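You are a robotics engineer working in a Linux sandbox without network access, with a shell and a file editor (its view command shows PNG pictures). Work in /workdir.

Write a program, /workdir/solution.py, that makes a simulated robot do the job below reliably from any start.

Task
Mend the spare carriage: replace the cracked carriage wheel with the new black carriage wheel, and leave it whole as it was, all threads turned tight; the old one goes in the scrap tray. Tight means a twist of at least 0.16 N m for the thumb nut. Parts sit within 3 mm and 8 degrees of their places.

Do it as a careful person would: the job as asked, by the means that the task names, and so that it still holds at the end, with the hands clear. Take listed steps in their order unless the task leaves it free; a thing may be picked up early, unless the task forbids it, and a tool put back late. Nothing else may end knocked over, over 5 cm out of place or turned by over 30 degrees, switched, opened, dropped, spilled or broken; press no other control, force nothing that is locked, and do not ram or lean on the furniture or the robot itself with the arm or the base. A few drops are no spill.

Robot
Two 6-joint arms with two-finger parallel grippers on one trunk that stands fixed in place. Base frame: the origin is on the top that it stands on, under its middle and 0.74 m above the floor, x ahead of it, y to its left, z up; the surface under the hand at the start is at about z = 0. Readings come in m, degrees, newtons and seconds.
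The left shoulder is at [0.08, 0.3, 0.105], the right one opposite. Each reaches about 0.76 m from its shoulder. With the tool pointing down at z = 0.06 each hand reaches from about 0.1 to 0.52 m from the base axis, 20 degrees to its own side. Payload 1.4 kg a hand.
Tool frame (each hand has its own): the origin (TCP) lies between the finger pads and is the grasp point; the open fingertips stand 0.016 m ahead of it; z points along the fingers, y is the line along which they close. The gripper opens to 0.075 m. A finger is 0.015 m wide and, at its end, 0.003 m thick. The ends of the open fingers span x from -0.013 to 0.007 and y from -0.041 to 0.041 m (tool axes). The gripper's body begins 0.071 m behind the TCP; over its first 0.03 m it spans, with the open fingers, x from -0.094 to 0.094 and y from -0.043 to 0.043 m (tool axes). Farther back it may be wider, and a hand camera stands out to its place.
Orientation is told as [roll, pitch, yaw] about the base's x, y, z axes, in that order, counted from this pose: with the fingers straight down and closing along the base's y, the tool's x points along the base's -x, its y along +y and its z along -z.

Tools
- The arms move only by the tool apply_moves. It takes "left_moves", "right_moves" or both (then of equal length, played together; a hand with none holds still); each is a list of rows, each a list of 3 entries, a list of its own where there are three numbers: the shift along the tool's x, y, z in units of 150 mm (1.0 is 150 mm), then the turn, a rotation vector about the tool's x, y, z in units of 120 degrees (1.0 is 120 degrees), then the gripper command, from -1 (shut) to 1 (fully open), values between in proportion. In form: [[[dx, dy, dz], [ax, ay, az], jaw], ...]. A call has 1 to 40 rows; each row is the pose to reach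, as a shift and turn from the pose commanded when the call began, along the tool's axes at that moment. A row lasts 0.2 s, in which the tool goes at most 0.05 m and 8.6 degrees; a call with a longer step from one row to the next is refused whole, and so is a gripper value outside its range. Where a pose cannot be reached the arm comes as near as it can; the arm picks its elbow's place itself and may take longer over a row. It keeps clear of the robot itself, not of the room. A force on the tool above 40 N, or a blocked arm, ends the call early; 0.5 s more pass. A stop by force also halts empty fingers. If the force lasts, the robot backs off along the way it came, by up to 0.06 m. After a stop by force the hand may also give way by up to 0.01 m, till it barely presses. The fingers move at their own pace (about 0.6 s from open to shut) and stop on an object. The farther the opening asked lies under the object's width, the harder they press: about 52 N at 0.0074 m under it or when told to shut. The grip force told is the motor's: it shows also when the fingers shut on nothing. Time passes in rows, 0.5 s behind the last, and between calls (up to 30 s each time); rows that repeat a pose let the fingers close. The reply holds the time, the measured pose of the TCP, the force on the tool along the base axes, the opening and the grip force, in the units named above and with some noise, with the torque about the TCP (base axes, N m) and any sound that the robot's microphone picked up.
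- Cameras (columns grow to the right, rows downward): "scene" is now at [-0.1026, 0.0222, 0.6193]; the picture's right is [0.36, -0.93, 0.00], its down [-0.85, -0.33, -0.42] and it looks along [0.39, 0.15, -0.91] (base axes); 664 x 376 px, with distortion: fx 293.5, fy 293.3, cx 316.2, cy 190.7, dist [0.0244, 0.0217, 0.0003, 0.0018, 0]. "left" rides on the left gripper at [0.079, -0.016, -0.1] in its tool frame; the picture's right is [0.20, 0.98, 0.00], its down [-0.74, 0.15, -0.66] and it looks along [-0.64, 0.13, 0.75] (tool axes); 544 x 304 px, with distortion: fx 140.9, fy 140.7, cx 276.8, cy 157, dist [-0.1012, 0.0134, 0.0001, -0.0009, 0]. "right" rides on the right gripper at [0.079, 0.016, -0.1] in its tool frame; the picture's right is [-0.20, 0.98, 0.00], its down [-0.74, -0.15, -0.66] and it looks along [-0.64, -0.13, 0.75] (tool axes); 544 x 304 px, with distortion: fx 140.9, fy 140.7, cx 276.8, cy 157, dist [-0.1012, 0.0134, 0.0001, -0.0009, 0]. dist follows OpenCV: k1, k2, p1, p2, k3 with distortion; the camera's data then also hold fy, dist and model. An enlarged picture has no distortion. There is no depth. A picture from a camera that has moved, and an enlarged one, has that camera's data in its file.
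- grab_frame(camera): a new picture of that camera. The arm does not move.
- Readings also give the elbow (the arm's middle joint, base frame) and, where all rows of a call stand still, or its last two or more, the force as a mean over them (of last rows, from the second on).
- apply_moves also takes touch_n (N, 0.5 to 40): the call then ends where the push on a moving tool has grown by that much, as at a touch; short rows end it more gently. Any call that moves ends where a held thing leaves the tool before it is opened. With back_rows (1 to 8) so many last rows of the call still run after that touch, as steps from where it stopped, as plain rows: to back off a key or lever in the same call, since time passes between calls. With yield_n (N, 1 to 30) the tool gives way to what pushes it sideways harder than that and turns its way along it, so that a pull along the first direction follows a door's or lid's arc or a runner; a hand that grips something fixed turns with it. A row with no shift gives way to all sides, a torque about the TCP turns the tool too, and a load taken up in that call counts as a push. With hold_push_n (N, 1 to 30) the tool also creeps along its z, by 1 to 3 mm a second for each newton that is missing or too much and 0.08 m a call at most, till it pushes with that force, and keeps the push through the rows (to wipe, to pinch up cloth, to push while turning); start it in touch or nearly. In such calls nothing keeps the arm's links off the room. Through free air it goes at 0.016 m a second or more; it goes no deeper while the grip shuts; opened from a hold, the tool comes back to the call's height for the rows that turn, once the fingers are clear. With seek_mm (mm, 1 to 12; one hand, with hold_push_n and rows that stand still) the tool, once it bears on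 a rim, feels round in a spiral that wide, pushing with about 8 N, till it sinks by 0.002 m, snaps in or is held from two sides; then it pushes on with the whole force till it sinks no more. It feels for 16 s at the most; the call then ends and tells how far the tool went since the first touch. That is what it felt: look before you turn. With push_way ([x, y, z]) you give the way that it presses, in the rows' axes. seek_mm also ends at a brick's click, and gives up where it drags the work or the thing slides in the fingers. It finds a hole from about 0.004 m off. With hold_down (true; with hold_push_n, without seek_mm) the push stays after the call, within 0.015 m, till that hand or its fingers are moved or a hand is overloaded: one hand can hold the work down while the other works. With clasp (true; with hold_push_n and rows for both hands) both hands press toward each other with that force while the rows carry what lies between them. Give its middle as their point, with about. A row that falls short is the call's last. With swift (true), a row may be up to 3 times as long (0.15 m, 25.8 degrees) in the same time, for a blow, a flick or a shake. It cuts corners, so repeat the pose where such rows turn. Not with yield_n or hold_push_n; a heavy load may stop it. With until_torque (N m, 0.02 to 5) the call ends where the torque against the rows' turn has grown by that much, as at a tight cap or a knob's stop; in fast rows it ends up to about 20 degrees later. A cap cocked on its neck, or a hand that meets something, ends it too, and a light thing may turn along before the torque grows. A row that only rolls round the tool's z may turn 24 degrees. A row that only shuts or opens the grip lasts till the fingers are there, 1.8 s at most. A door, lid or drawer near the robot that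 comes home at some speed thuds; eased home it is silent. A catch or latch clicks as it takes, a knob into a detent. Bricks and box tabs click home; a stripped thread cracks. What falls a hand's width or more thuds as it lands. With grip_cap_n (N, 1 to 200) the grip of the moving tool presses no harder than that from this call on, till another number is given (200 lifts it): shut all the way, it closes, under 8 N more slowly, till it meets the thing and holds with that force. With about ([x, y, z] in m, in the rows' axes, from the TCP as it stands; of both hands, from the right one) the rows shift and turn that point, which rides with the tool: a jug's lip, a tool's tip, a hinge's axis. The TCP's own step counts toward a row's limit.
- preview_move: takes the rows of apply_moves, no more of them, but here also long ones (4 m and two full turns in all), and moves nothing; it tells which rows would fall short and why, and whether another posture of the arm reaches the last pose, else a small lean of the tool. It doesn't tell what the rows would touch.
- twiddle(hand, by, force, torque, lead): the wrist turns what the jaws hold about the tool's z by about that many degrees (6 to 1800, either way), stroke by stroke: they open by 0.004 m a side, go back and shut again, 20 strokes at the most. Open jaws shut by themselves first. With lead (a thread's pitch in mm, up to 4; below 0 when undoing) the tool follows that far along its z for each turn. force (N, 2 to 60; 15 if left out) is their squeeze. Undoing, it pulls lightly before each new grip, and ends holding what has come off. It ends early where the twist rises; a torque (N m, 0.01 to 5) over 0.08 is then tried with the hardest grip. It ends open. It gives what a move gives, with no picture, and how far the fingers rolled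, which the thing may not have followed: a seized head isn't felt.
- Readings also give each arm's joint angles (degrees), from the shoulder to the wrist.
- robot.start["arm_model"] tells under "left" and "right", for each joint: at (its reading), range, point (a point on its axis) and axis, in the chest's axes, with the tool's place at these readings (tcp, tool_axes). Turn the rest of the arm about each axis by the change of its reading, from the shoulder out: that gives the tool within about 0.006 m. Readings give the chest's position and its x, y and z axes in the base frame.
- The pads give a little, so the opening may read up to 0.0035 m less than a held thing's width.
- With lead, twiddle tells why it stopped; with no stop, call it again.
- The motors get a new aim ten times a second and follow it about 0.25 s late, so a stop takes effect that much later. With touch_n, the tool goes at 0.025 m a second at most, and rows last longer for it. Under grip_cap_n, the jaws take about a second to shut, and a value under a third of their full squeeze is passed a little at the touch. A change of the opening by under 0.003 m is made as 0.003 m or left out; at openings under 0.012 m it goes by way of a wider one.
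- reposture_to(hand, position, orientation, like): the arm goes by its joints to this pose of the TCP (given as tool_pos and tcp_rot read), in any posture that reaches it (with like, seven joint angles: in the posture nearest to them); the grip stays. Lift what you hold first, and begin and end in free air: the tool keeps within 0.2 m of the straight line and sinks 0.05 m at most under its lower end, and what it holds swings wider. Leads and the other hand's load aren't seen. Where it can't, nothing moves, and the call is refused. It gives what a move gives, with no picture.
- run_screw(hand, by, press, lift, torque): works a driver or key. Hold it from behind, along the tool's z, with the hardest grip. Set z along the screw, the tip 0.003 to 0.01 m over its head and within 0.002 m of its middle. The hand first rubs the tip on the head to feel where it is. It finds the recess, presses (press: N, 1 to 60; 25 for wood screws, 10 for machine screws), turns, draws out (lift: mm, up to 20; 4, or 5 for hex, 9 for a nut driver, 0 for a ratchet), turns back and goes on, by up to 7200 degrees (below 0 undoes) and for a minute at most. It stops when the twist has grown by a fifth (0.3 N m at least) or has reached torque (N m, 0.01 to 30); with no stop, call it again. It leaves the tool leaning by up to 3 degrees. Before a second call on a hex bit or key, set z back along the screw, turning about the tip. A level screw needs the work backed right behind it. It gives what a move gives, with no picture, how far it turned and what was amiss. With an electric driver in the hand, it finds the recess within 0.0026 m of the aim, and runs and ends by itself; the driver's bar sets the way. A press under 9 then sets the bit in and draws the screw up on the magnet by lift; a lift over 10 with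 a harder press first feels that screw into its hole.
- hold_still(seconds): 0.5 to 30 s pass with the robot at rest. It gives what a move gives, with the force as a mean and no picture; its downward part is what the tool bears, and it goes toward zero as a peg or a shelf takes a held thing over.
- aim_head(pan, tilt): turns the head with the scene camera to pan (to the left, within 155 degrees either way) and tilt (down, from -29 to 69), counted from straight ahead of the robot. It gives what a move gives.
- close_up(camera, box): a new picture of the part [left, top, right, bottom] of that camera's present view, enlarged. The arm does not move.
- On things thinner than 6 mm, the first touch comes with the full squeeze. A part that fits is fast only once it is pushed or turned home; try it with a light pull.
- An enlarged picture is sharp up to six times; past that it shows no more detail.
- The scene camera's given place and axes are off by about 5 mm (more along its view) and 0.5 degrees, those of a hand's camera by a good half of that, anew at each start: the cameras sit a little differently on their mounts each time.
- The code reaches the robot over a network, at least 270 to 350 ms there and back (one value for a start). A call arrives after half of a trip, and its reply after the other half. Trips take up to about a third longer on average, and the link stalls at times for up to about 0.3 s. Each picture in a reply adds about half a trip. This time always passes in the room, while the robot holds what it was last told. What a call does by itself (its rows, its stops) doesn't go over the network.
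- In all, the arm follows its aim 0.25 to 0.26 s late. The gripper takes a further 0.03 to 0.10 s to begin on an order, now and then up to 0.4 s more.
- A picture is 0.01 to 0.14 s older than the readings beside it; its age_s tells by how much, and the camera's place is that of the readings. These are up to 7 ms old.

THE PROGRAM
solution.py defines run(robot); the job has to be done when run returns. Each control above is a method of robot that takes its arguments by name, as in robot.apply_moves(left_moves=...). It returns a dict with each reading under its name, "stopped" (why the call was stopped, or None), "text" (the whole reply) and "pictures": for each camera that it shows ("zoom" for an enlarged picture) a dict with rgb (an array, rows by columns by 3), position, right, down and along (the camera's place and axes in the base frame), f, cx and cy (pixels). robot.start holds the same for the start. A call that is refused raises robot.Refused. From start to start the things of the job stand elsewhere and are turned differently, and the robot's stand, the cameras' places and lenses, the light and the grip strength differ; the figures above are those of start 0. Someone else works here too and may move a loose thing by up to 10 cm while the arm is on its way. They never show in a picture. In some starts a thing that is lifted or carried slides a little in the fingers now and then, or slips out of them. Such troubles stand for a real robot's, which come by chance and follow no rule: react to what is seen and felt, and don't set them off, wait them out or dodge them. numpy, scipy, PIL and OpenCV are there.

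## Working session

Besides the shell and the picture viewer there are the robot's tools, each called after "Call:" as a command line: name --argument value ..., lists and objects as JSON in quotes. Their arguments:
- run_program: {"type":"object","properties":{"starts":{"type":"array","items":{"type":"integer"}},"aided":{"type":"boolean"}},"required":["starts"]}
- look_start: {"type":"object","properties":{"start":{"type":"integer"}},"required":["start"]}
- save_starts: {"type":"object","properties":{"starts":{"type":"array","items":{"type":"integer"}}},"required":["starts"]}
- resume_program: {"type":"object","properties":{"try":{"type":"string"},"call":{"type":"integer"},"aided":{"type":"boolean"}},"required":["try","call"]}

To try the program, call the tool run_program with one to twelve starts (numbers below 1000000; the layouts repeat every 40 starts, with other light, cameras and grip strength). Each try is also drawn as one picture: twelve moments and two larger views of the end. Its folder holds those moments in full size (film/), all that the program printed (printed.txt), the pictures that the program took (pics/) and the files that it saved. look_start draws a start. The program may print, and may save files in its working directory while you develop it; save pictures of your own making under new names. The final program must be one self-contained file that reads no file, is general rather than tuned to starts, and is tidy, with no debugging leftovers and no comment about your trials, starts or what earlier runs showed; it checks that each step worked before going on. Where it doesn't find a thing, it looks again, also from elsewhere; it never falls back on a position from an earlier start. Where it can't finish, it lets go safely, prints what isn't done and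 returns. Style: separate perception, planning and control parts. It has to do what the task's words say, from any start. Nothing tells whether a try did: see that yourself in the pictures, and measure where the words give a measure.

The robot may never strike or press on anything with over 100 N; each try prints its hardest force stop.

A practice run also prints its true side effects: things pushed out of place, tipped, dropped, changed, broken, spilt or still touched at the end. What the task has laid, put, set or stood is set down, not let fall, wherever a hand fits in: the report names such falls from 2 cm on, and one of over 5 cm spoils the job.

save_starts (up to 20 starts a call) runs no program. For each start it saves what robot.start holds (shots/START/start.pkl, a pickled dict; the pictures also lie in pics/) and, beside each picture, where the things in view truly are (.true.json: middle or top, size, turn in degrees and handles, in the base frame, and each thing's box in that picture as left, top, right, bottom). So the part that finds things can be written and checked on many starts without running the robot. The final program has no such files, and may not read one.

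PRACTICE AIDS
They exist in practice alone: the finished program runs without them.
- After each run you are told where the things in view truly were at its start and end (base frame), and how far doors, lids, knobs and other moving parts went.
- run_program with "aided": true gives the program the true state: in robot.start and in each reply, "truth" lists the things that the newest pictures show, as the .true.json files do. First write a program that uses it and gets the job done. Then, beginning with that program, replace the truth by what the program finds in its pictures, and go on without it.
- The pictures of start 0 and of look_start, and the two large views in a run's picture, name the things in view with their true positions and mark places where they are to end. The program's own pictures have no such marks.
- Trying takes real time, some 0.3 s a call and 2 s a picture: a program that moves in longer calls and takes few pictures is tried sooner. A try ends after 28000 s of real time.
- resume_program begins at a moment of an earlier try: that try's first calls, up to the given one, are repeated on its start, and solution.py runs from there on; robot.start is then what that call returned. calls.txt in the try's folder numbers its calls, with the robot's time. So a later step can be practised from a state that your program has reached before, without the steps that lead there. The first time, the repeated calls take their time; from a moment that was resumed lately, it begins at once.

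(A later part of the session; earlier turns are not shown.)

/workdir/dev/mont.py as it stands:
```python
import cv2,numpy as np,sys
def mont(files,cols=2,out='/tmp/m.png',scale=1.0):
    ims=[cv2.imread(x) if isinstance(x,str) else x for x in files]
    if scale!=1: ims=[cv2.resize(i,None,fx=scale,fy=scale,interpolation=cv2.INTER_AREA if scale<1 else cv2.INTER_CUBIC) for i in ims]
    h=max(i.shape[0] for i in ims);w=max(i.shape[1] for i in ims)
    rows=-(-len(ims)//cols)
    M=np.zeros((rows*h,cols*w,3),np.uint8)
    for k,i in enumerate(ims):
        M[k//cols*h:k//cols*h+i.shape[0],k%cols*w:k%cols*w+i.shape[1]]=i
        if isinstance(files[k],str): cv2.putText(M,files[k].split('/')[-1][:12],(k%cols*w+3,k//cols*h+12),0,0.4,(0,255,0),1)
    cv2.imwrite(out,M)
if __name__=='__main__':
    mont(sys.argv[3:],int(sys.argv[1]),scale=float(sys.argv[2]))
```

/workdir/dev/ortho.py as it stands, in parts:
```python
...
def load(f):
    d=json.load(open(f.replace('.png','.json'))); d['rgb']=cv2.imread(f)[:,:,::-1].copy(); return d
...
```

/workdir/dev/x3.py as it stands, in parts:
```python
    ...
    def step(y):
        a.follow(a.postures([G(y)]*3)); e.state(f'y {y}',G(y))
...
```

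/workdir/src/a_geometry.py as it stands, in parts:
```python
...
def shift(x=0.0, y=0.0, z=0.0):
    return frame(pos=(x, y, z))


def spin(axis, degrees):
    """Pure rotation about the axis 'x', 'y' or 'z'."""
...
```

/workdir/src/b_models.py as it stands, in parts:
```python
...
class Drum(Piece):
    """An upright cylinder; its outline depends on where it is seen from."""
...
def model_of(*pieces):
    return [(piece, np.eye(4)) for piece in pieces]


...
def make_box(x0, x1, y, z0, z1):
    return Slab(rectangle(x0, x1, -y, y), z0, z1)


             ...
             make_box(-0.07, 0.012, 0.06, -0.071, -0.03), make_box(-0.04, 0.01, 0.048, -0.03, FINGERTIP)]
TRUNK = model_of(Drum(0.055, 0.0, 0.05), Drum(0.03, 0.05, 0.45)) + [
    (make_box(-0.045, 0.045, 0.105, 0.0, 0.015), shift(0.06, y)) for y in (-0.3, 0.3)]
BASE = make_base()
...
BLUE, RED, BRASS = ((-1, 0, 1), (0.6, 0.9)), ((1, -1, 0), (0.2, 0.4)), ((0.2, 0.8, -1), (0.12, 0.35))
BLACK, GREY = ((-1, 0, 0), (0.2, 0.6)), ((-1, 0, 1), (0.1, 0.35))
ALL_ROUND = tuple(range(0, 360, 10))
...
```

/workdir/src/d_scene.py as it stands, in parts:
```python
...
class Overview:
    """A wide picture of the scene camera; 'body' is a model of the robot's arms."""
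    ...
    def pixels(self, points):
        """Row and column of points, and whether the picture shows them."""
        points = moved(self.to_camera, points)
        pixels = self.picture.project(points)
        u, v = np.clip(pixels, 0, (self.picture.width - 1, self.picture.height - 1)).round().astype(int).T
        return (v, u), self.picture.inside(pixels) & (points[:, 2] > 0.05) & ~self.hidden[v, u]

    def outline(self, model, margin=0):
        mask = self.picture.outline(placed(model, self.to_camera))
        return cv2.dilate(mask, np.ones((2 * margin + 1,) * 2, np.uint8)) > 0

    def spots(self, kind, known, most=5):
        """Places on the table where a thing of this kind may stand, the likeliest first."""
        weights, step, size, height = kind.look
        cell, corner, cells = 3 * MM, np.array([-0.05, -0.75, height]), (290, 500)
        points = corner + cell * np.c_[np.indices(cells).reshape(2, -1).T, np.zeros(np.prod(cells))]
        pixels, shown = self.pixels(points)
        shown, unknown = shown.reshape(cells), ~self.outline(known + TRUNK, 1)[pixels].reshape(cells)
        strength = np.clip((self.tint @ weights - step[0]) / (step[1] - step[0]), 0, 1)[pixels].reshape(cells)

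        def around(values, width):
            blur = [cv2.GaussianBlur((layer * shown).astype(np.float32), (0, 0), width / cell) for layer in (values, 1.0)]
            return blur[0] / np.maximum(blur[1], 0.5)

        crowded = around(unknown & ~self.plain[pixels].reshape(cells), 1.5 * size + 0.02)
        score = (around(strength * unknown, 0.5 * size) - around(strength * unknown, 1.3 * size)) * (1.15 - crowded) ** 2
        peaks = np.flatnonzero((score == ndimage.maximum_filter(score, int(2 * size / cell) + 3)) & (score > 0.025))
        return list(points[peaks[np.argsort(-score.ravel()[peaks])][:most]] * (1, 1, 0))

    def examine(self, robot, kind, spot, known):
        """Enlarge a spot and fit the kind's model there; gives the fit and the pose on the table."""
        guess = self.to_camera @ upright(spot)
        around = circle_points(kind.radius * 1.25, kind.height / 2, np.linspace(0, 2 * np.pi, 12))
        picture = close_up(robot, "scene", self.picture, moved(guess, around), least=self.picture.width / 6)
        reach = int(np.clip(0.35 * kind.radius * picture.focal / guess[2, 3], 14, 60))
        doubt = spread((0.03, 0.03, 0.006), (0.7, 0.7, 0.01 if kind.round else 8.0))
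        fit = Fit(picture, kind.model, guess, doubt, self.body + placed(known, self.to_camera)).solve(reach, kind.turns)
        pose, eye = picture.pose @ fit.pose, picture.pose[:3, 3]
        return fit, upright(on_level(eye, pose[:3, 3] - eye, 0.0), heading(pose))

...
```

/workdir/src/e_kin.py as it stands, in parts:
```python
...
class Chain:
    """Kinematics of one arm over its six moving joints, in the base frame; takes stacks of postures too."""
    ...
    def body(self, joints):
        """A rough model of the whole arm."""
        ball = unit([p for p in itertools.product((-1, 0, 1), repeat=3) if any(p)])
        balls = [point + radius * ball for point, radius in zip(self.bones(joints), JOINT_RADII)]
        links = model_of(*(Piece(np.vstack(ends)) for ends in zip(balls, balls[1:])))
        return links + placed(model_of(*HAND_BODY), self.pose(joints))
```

```bash
cd /workdir && python3 - <<'EOF'
p='/workdir/src/d_scene.py'; s=open(p).read()
i=s.index('        shown, unknown = shown.reshape'); j=s.index('        return list(points[peaks')
s=s[:i]+'''        unknown = ~self.outline(known + TRUNK, 1)[pixels]
        strength = np.clip((self.tint @ weights - step[0]) / (step[1] - step[0]), 0, 1)[pixels] * (shown & unknown)
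        clutter = np.where(shown, ~self.plain[pixels] & unknown, 0.6)

        def mean_between(values, inner, outer):
            steps = np.arange(-int(outer / cell), int(outer / cell) + 1) * cell
            radii = np.hypot(*np.meshgrid(steps, steps))
            ring = ((radii >= inner) & (radii <= outer)).astype(np.float32)
            return cv2.filter2D(values.reshape(cells).astype(np.float32), -1, ring / ring.sum())

        score = mean_between(strength, 0, size) * (1.05 - mean_between(clutter, 1.5 * size + 0.012, 2 * size + 0.03)) ** 2
        score = cv2.GaussianBlur(score, (0, 0), 0.3 * size / cell)
        peaks = np.flatnonzero((score == ndimage.maximum_filter(score, int(3 * size / cell))) & (score > 0.02))
'''+s[j:]
s=s.replace("reach = int(np.clip(0.35 * kind.radius * picture.focal / guess[2, 3], 14, 60))","reach = int(min(max(0.017, 0.4 * kind.radius) * picture.focal / guess[2, 3], 75))")
s=s.replace("np.array([-0.05, -0.75, height]), (290, 500)","np.array([0.0, -0.75, height]), (275, 500)")
open(p,'w').write(s)
p='/workdir/src/b_models.py'; s=open(p).read()
s=s.replace("BLACK, GREY = ((-1, 0, 0), (0.2, 0.6))","BLACK, GREY = ((-0.6, -0.7, 0.3), (0.1, 0.45))")
open(p,'w').write(s)
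EOF
cd dev; python3 t4.py | sed 's/warm.*brass.*\] \[/[/' | paste - - ; python3 t3.py 2 4 6 7 10 14 21| grep -A1 wheel | grep -v '^--'
```

```text
0 [(0, 1, 9), (0, 1, 4), (0, 5, 7)]	1 [(0, 1, 11), (0, 1, 9), (0, 5, 6)]
2 [(0, 2, 0), '-', (2, 5, 13)]	3 [(0, 1, 6), (0, 1, 8), (0, 5, 7)]
4 [(0, 2, 19), 'none', (1, 5, 5)]	5 ['-', (0, 1, 30), (0, 5, 298)]
6 [(0, 2, 12), '-', (0, 5, 3)]	7 [(0, 1, 21), 'none', (0, 5, 4)]
8 ['-', 'none', (0, 5, 7)]	9 [(0, 1, 26), (0, 1, 60), (0, 5, 5)]
10 [(0, 1, 10), (0, 1, 5), (3, 5, 324)]	11 [(0, 1, 10), (0, 1, 4), (1, 5, 4)]
12 [(0, 1, 13), 'none', (3, 5, 2)]	13 [(0, 2, 10), 'none', (1, 5, 9)]
14 [(0, 2, 18), '-', (2, 5, 8)]	15 [(0, 1, 9), (0, 1, 7), (0, 5, 8)]
16 ['-', (0, 1, 3), (3, 5, 206)]	17 [(0, 1, 33), 'none', (3, 5, 267)]
18 [(0, 1, 16), (0, 1, 29), (1, 5, 13)]	19 [(0, 1, 20), 'none', (0, 5, 7)]
20 [(0, 1, 31), 'none', (0, 5, 2)]	21 [(0, 1, 12), (0, 1, 11), (4, 5, 11)]
22 [(0, 1, 4), (0, 1, 5), (0, 5, 352)]	23 [(0, 1, 30), (0, 1, 40), (2, 5, 9)]
24 [(0, 2, 23), 'none', (1, 5, 10)]	25 [(0, 1, 28), (0, 1, 28), (1, 5, 13)]
26 [(0, 1, 23), 'none', (0, 5, 7)]	27 [(0, 2, 29), 'none', (4, 5, 14)]
28 [(0, 2, 31), (0, 1, 56), (4, 5, 15)]	29 [(0, 1, 13), 'none', (3, 5, 501)]
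30 [(0, 2, 6), 'none', (1, 5, 4)]	31 [(0, 1, 18), (0, 1, 33), (1, 5, 10)]
32 [(0, 1, 19), 'none', (1, 5, 2)]	33 [(0, 1, 12), (0, 1, 12), (0, 5, 10)]
34 ['-', (0, 1, 5), (0, 5, 8)]	35 [(0, 1, 8), (0, 1, 9), (0, 5, 1)]
36 [(0, 1, 27), (0, 1, 56), (0, 5, 3)]	37 [(0, 1, 17), '-', (4, 5, 19)]
38 [(0, 1, 21), 'none', (1, 5, 1)]	39 [(0, 1, 8), (0, 1, 48), (3, 5, 293)]
2 new wheel true [0.281, -0.272, 0.006] -120.0 spots [ 0.41  0.36  0.18  0.16  0.27 -0.26  0.    0.57]
     0.0 0 [132.82 632.9 ] 0.08140636331257288 0.03
4 new wheel true [0.227, 0.172, 0.006] -138.0 spots [ 0.35 -0.27  0.23  0.17  0.17 -0.24  0.52  0.36]
     0.0 0 [ 124.43 -441.7 ] 0.04599596774332276 0.04
6 new wheel true [0.443, 0.036, 0.006] -170.0 spots [ 0.44  0.04  0.13  0.11  0.42  0.36  0.82 -0.21]
     0.93 86 [7.12 2.84] 0.005319009133757252 0.1
7 new wheel true [0.247, 0.195, 0.006] 36.0 spots [ 0.55 -0.2   0.45 -0.3   0.24  0.2   0.17 -0.25]
     0.0 0 [ 305.53 -392.09] 0.07459340405826548 0.03
10 new wheel true [0.161, -0.082, 0.006] -37.0 spots [ 0.68  0.22  0.64 -0.75  0.69  0.14  0.39  0.28]
     0.0 0 [519.34 297.01] -0.05810013137926968 0.03Traceback (most recent call last):
  File "/workdir/dev/t3.py", line 15, in <module>
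    z,tr=d['zooms'][name]
         ~~~~~~~~~~^^^^^^
KeyError: 'scrap tray'
```

```bash
cd /workdir/dev && cat > t5.py <<'EOF'
from lib import *
ims=[]
for s in map(int,sys.argv[1:]):
    st=pickle.load(open(f'../shots/{s}/start.pkl','rb')); T=json.load(open(f'../shots/{s}/pics/000_scene.true.json'))['things']
    b=[]
    for side in ('left','right'):
        ch=Chain(st,side); b+=ch.body(np.array(st[side+'_joint angles'])[ch.moving])
    v=Overview(st['pictures']['scene'],b)
    w=[t for t in T if t['name'][0]=='b' and t['centre'][2]<.01][0]; (r,c),_=v.pixels(np.array([w['centre']])); r,c=r[0],c[0]
    sl=np.s_[max(0,r-25):r+25,max(0,c-25):c+25]
    ims+=[v.picture.rgb[sl][:,:,::-1].astype(np.uint8),np.dstack([v.hidden[sl]*255,v.plain[sl]*100,np.clip((v.tint@BLACK[0]-.1)/.35,0,1)[sl]*255]).astype(np.uint8)]
mont(ims,8,scale=3)
EOF
python3 t5.py 10 5 16 17 22 29 39 21 12 27 7 0
```

```text
(no output)
```

View /tmp/m.png

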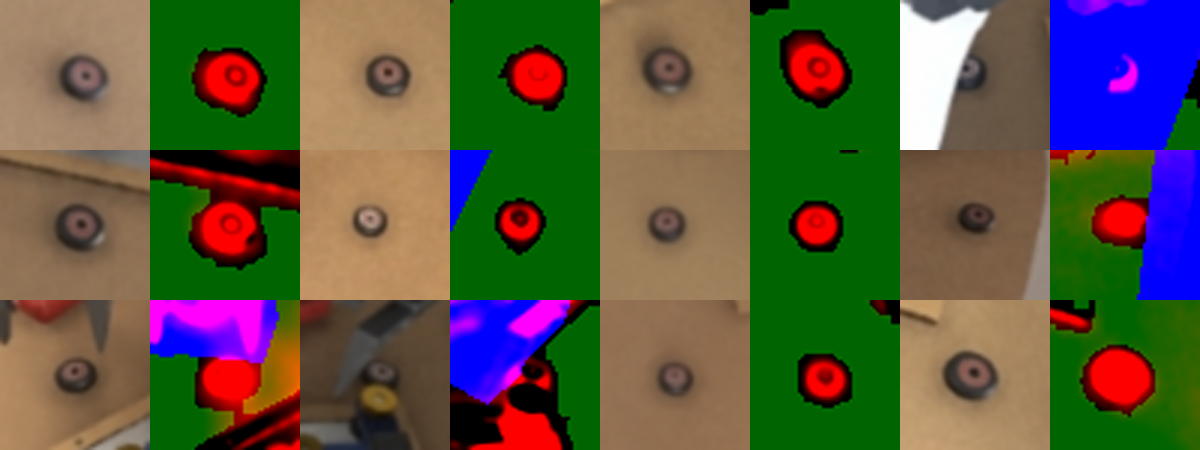

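```bash
cd /workdir && python3 - <<'EOF'
p='/workdir/src/d_scene.py'; s=open(p).read()
s=s.replace('''        unknown = ~self.outline(known + TRUNK, 1)[pixels]
        strength = np.clip((self.tint @ weights - step[0]) / (step[1] - step[0]), 0, 1)[pixels] * (shown & unknown)
        clutter = np.where(shown, ~self.plain[pixels] & unknown, 0.6)
''','''        strange = shown & ~(self.plain | self.outline(known + TRUNK, 1))[pixels]
        strength = np.clip((self.tint @ weights - step[0]) / (step[1] - step[0]), 0, 1)[pixels] * strange
        clutter = np.where(shown, strange, 0.5)
''')
open(p,'w').write(s)
EOF
cd dev; python3 t4.py | sed 's/warm.*brass.*\] \[/[/' | paste - - ; python3 t3.py 2 4 6 7 10 21| grep -A1 wheel | grep -v '^--'
```

```text
0 [(0, 1, 9), (0, 1, 4), (0, 5, 7)]	1 [(0, 1, 11), (0, 1, 9), (0, 5, 6)]
2 [(0, 2, 0), '-', (1, 5, 13)]	3 [(0, 1, 6), (0, 1, 8), (0, 5, 7)]
4 [(0, 2, 19), 'none', (0, 5, 5)]	5 ['-', (0, 1, 27), (4, 5, 217)]
6 [(0, 2, 12), '-', (0, 5, 3)]	7 [(0, 1, 19), 'none', (0, 5, 4)]
8 ['-', 'none', (0, 5, 7)]	9 [(0, 1, 11), (0, 1, 59), (0, 5, 5)]
10 [(0, 1, 10), (0, 1, 5), (1, 5, 266)]	11 [(0, 1, 10), (0, 1, 8), (0, 5, 4)]
12 [(0, 1, 13), 'none', (0, 5, 2)]	13 [(0, 2, 7), 'none', (0, 5, 9)]
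14 [(0, 2, 19), '-', (2, 5, 8)]	15 [(0, 1, 9), (0, 1, 7), (0, 5, 8)]
16 ['-', (0, 1, 3), (1, 5, 163)]	17 [(0, 1, 33), 'none', (3, 5, 341)]
18 [(0, 1, 16), (0, 1, 29), (0, 5, 13)]	19 [(0, 1, 17), 'none', (0, 5, 7)]
20 [(0, 1, 31), 'none', (0, 5, 2)]	21 [(0, 1, 12), (0, 1, 12), (0, 5, 11)]
22 [(0, 1, 4), (0, 1, 5), (2, 5, 193)]	23 [(0, 1, 30), (0, 1, 38), (0, 5, 9)]
24 [(0, 2, 23), 'none', (0, 5, 10)]	25 [(0, 1, 28), (0, 1, 22), (0, 5, 13)]
26 [(0, 1, 23), 'none', (0, 5, 7)]	27 [(0, 2, 26), 'none', (4, 5, 14)]
28 [(0, 2, 31), (0, 1, 52), (3, 5, 13)]	29 [(0, 1, 13), 'none', (0, 5, 7)]
30 [(0, 2, 7), 'none', (0, 5, 4)]	31 [(0, 1, 18), (0, 1, 33), (0, 5, 8)]
32 [(0, 1, 14), 'none', (0, 5, 2)]	33 [(0, 1, 12), (0, 1, 12), (0, 5, 10)]
34 ['-', (0, 1, 5), (0, 5, 8)]	35 [(0, 1, 8), (0, 1, 9), (0, 5, 1)]
36 [(0, 1, 27), (0, 1, 52), (0, 5, 3)]	37 [(0, 1, 17), '-', (0, 5, 19)]
38 [(0, 1, 19), 'none', (0, 5, 1)]	39 [(0, 1, 8), (0, 1, 48), (2, 5, 312)]
2 new wheel true [0.281, -0.272, 0.006] -120.0 spots [ 0.27 -0.26  0.    0.57  0.14  0.11  0.34  0.45]
     0.95 87 [-2.57 -1.12] 0.08139296229296274 0.1
4 new wheel true [0.227, 0.172, 0.006] -138.0 spots [ 0.23  0.17  0.23 -0.3   0.41 -0.34  0.3  -0.14]
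     0.99 91 [2.34 4.99] 0.04599769225698493 0.08
6 new wheel true [0.443, 0.036, 0.006] -170.0 spots [ 0.44  0.04  0.13  0.1   0.    0.55  0.   -0.32]
     0.93 86 [7.12 2.84] 0.005319009133757252 0.08
7 new wheel true [0.247, 0.195, 0.006] 36.0 spots [ 0.24  0.2   0.31 -0.34  0.56  0.3   0.   -0.34]
     1.0 92 [-2.54 -0.38] 0.07459492694246128 0.08
10 new wheel true [0.161, -0.082, 0.006] -37.0 spots [ 0.39  0.28  0.63 -0.54  0.03  0.64  0.65  0.31]
     0.0 0 [228.69 357.33] -0.05810013137926968 0.03
21 new wheel true [0.342, -0.367, 0.006] 137.0 spots [ 0.35 -0.37  0.38  0.22  0.42  0.12  0.64 -0.53]
     0.92 81 [10.74 -1.37] 0.09201524857616937 0.07
```

```bash
cd /workdir && python3 - <<'EOF'
p='/workdir/src/b_models.py'; s=open(p).read()
s=s.replace('''TRUNK = model_of(Drum(0.055, 0.0, 0.05), Drum(0.03, 0.05, 0.45)) + [
    (make_box(-0.045, 0.045, 0.105, 0.0, 0.015), shift(0.06, y)) for y in (-0.3, 0.3)]''','''TRUNK = [(Drum(0.055, 0.0, 0.05), np.eye(4)), (Drum(0.03, 0.05, 0.45), spin("y", -11))] + [
    (make_box(-0.045, 0.045, 0.105, 0.0, 0.015), shift(0.06, y)) for y in (-0.3, 0.3)]''')
open(p,'w').write(s)
EOF
cd dev; python3 t4.py | sed 's/warm.*brass.*\] \[/[/' | awk '{print $1,$(NF-2),$(NF-1),$NF}' | paste - - - - -; python3 t3.py 10 | grep -A1 wheel | grep -v '^--'
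```

```text
0 (0, 5, 5)]	1 (0, 5, 6)]	2 (0, 5, 13)]	3 (0, 5, 7)]	4 (0, 5, 5)]
5 (0, 5, 9)]	6 (0, 5, 3)]	7 (0, 5, 4)]	8 (0, 5, 7)]	9 (0, 5, 5)]
10 (0, 5, 2)]	11 (0, 5, 4)]	12 (0, 5, 2)]	13 (0, 5, 9)]	14 (2, 5, 8)]
15 (0, 5, 8)]	16 (0, 5, 7)]	17 (3, 5, 341)]	18 (0, 5, 13)]	19 (0, 5, 7)]
20 (0, 5, 2)]	21 (0, 5, 11)]	22 (0, 5, 3)]	23 (0, 5, 9)]	24 (0, 5, 10)]
25 (0, 5, 13)]	26 (0, 5, 7)]	27 (4, 5, 14)]	28 (3, 5, 13)]	29 (0, 5, 7)]
30 (0, 5, 4)]	31 (0, 5, 8)]	32 (0, 5, 2)]	33 (0, 5, 7)]	34 (0, 5, 8)]
35 (0, 5, 1)]	36 (0, 5, 3)]	37 (0, 5, 22)]	38 (0, 5, 1)]	39 (0, 5, 11)]
10 new wheel true [0.161, -0.082, 0.006] -37.0 spots [ 0.16 -0.08  0.39  0.28  0.63 -0.54  0.03  0.64]
     0.93 86 [ 0.49 -4.75] -0.05809710455398964 0.08
```

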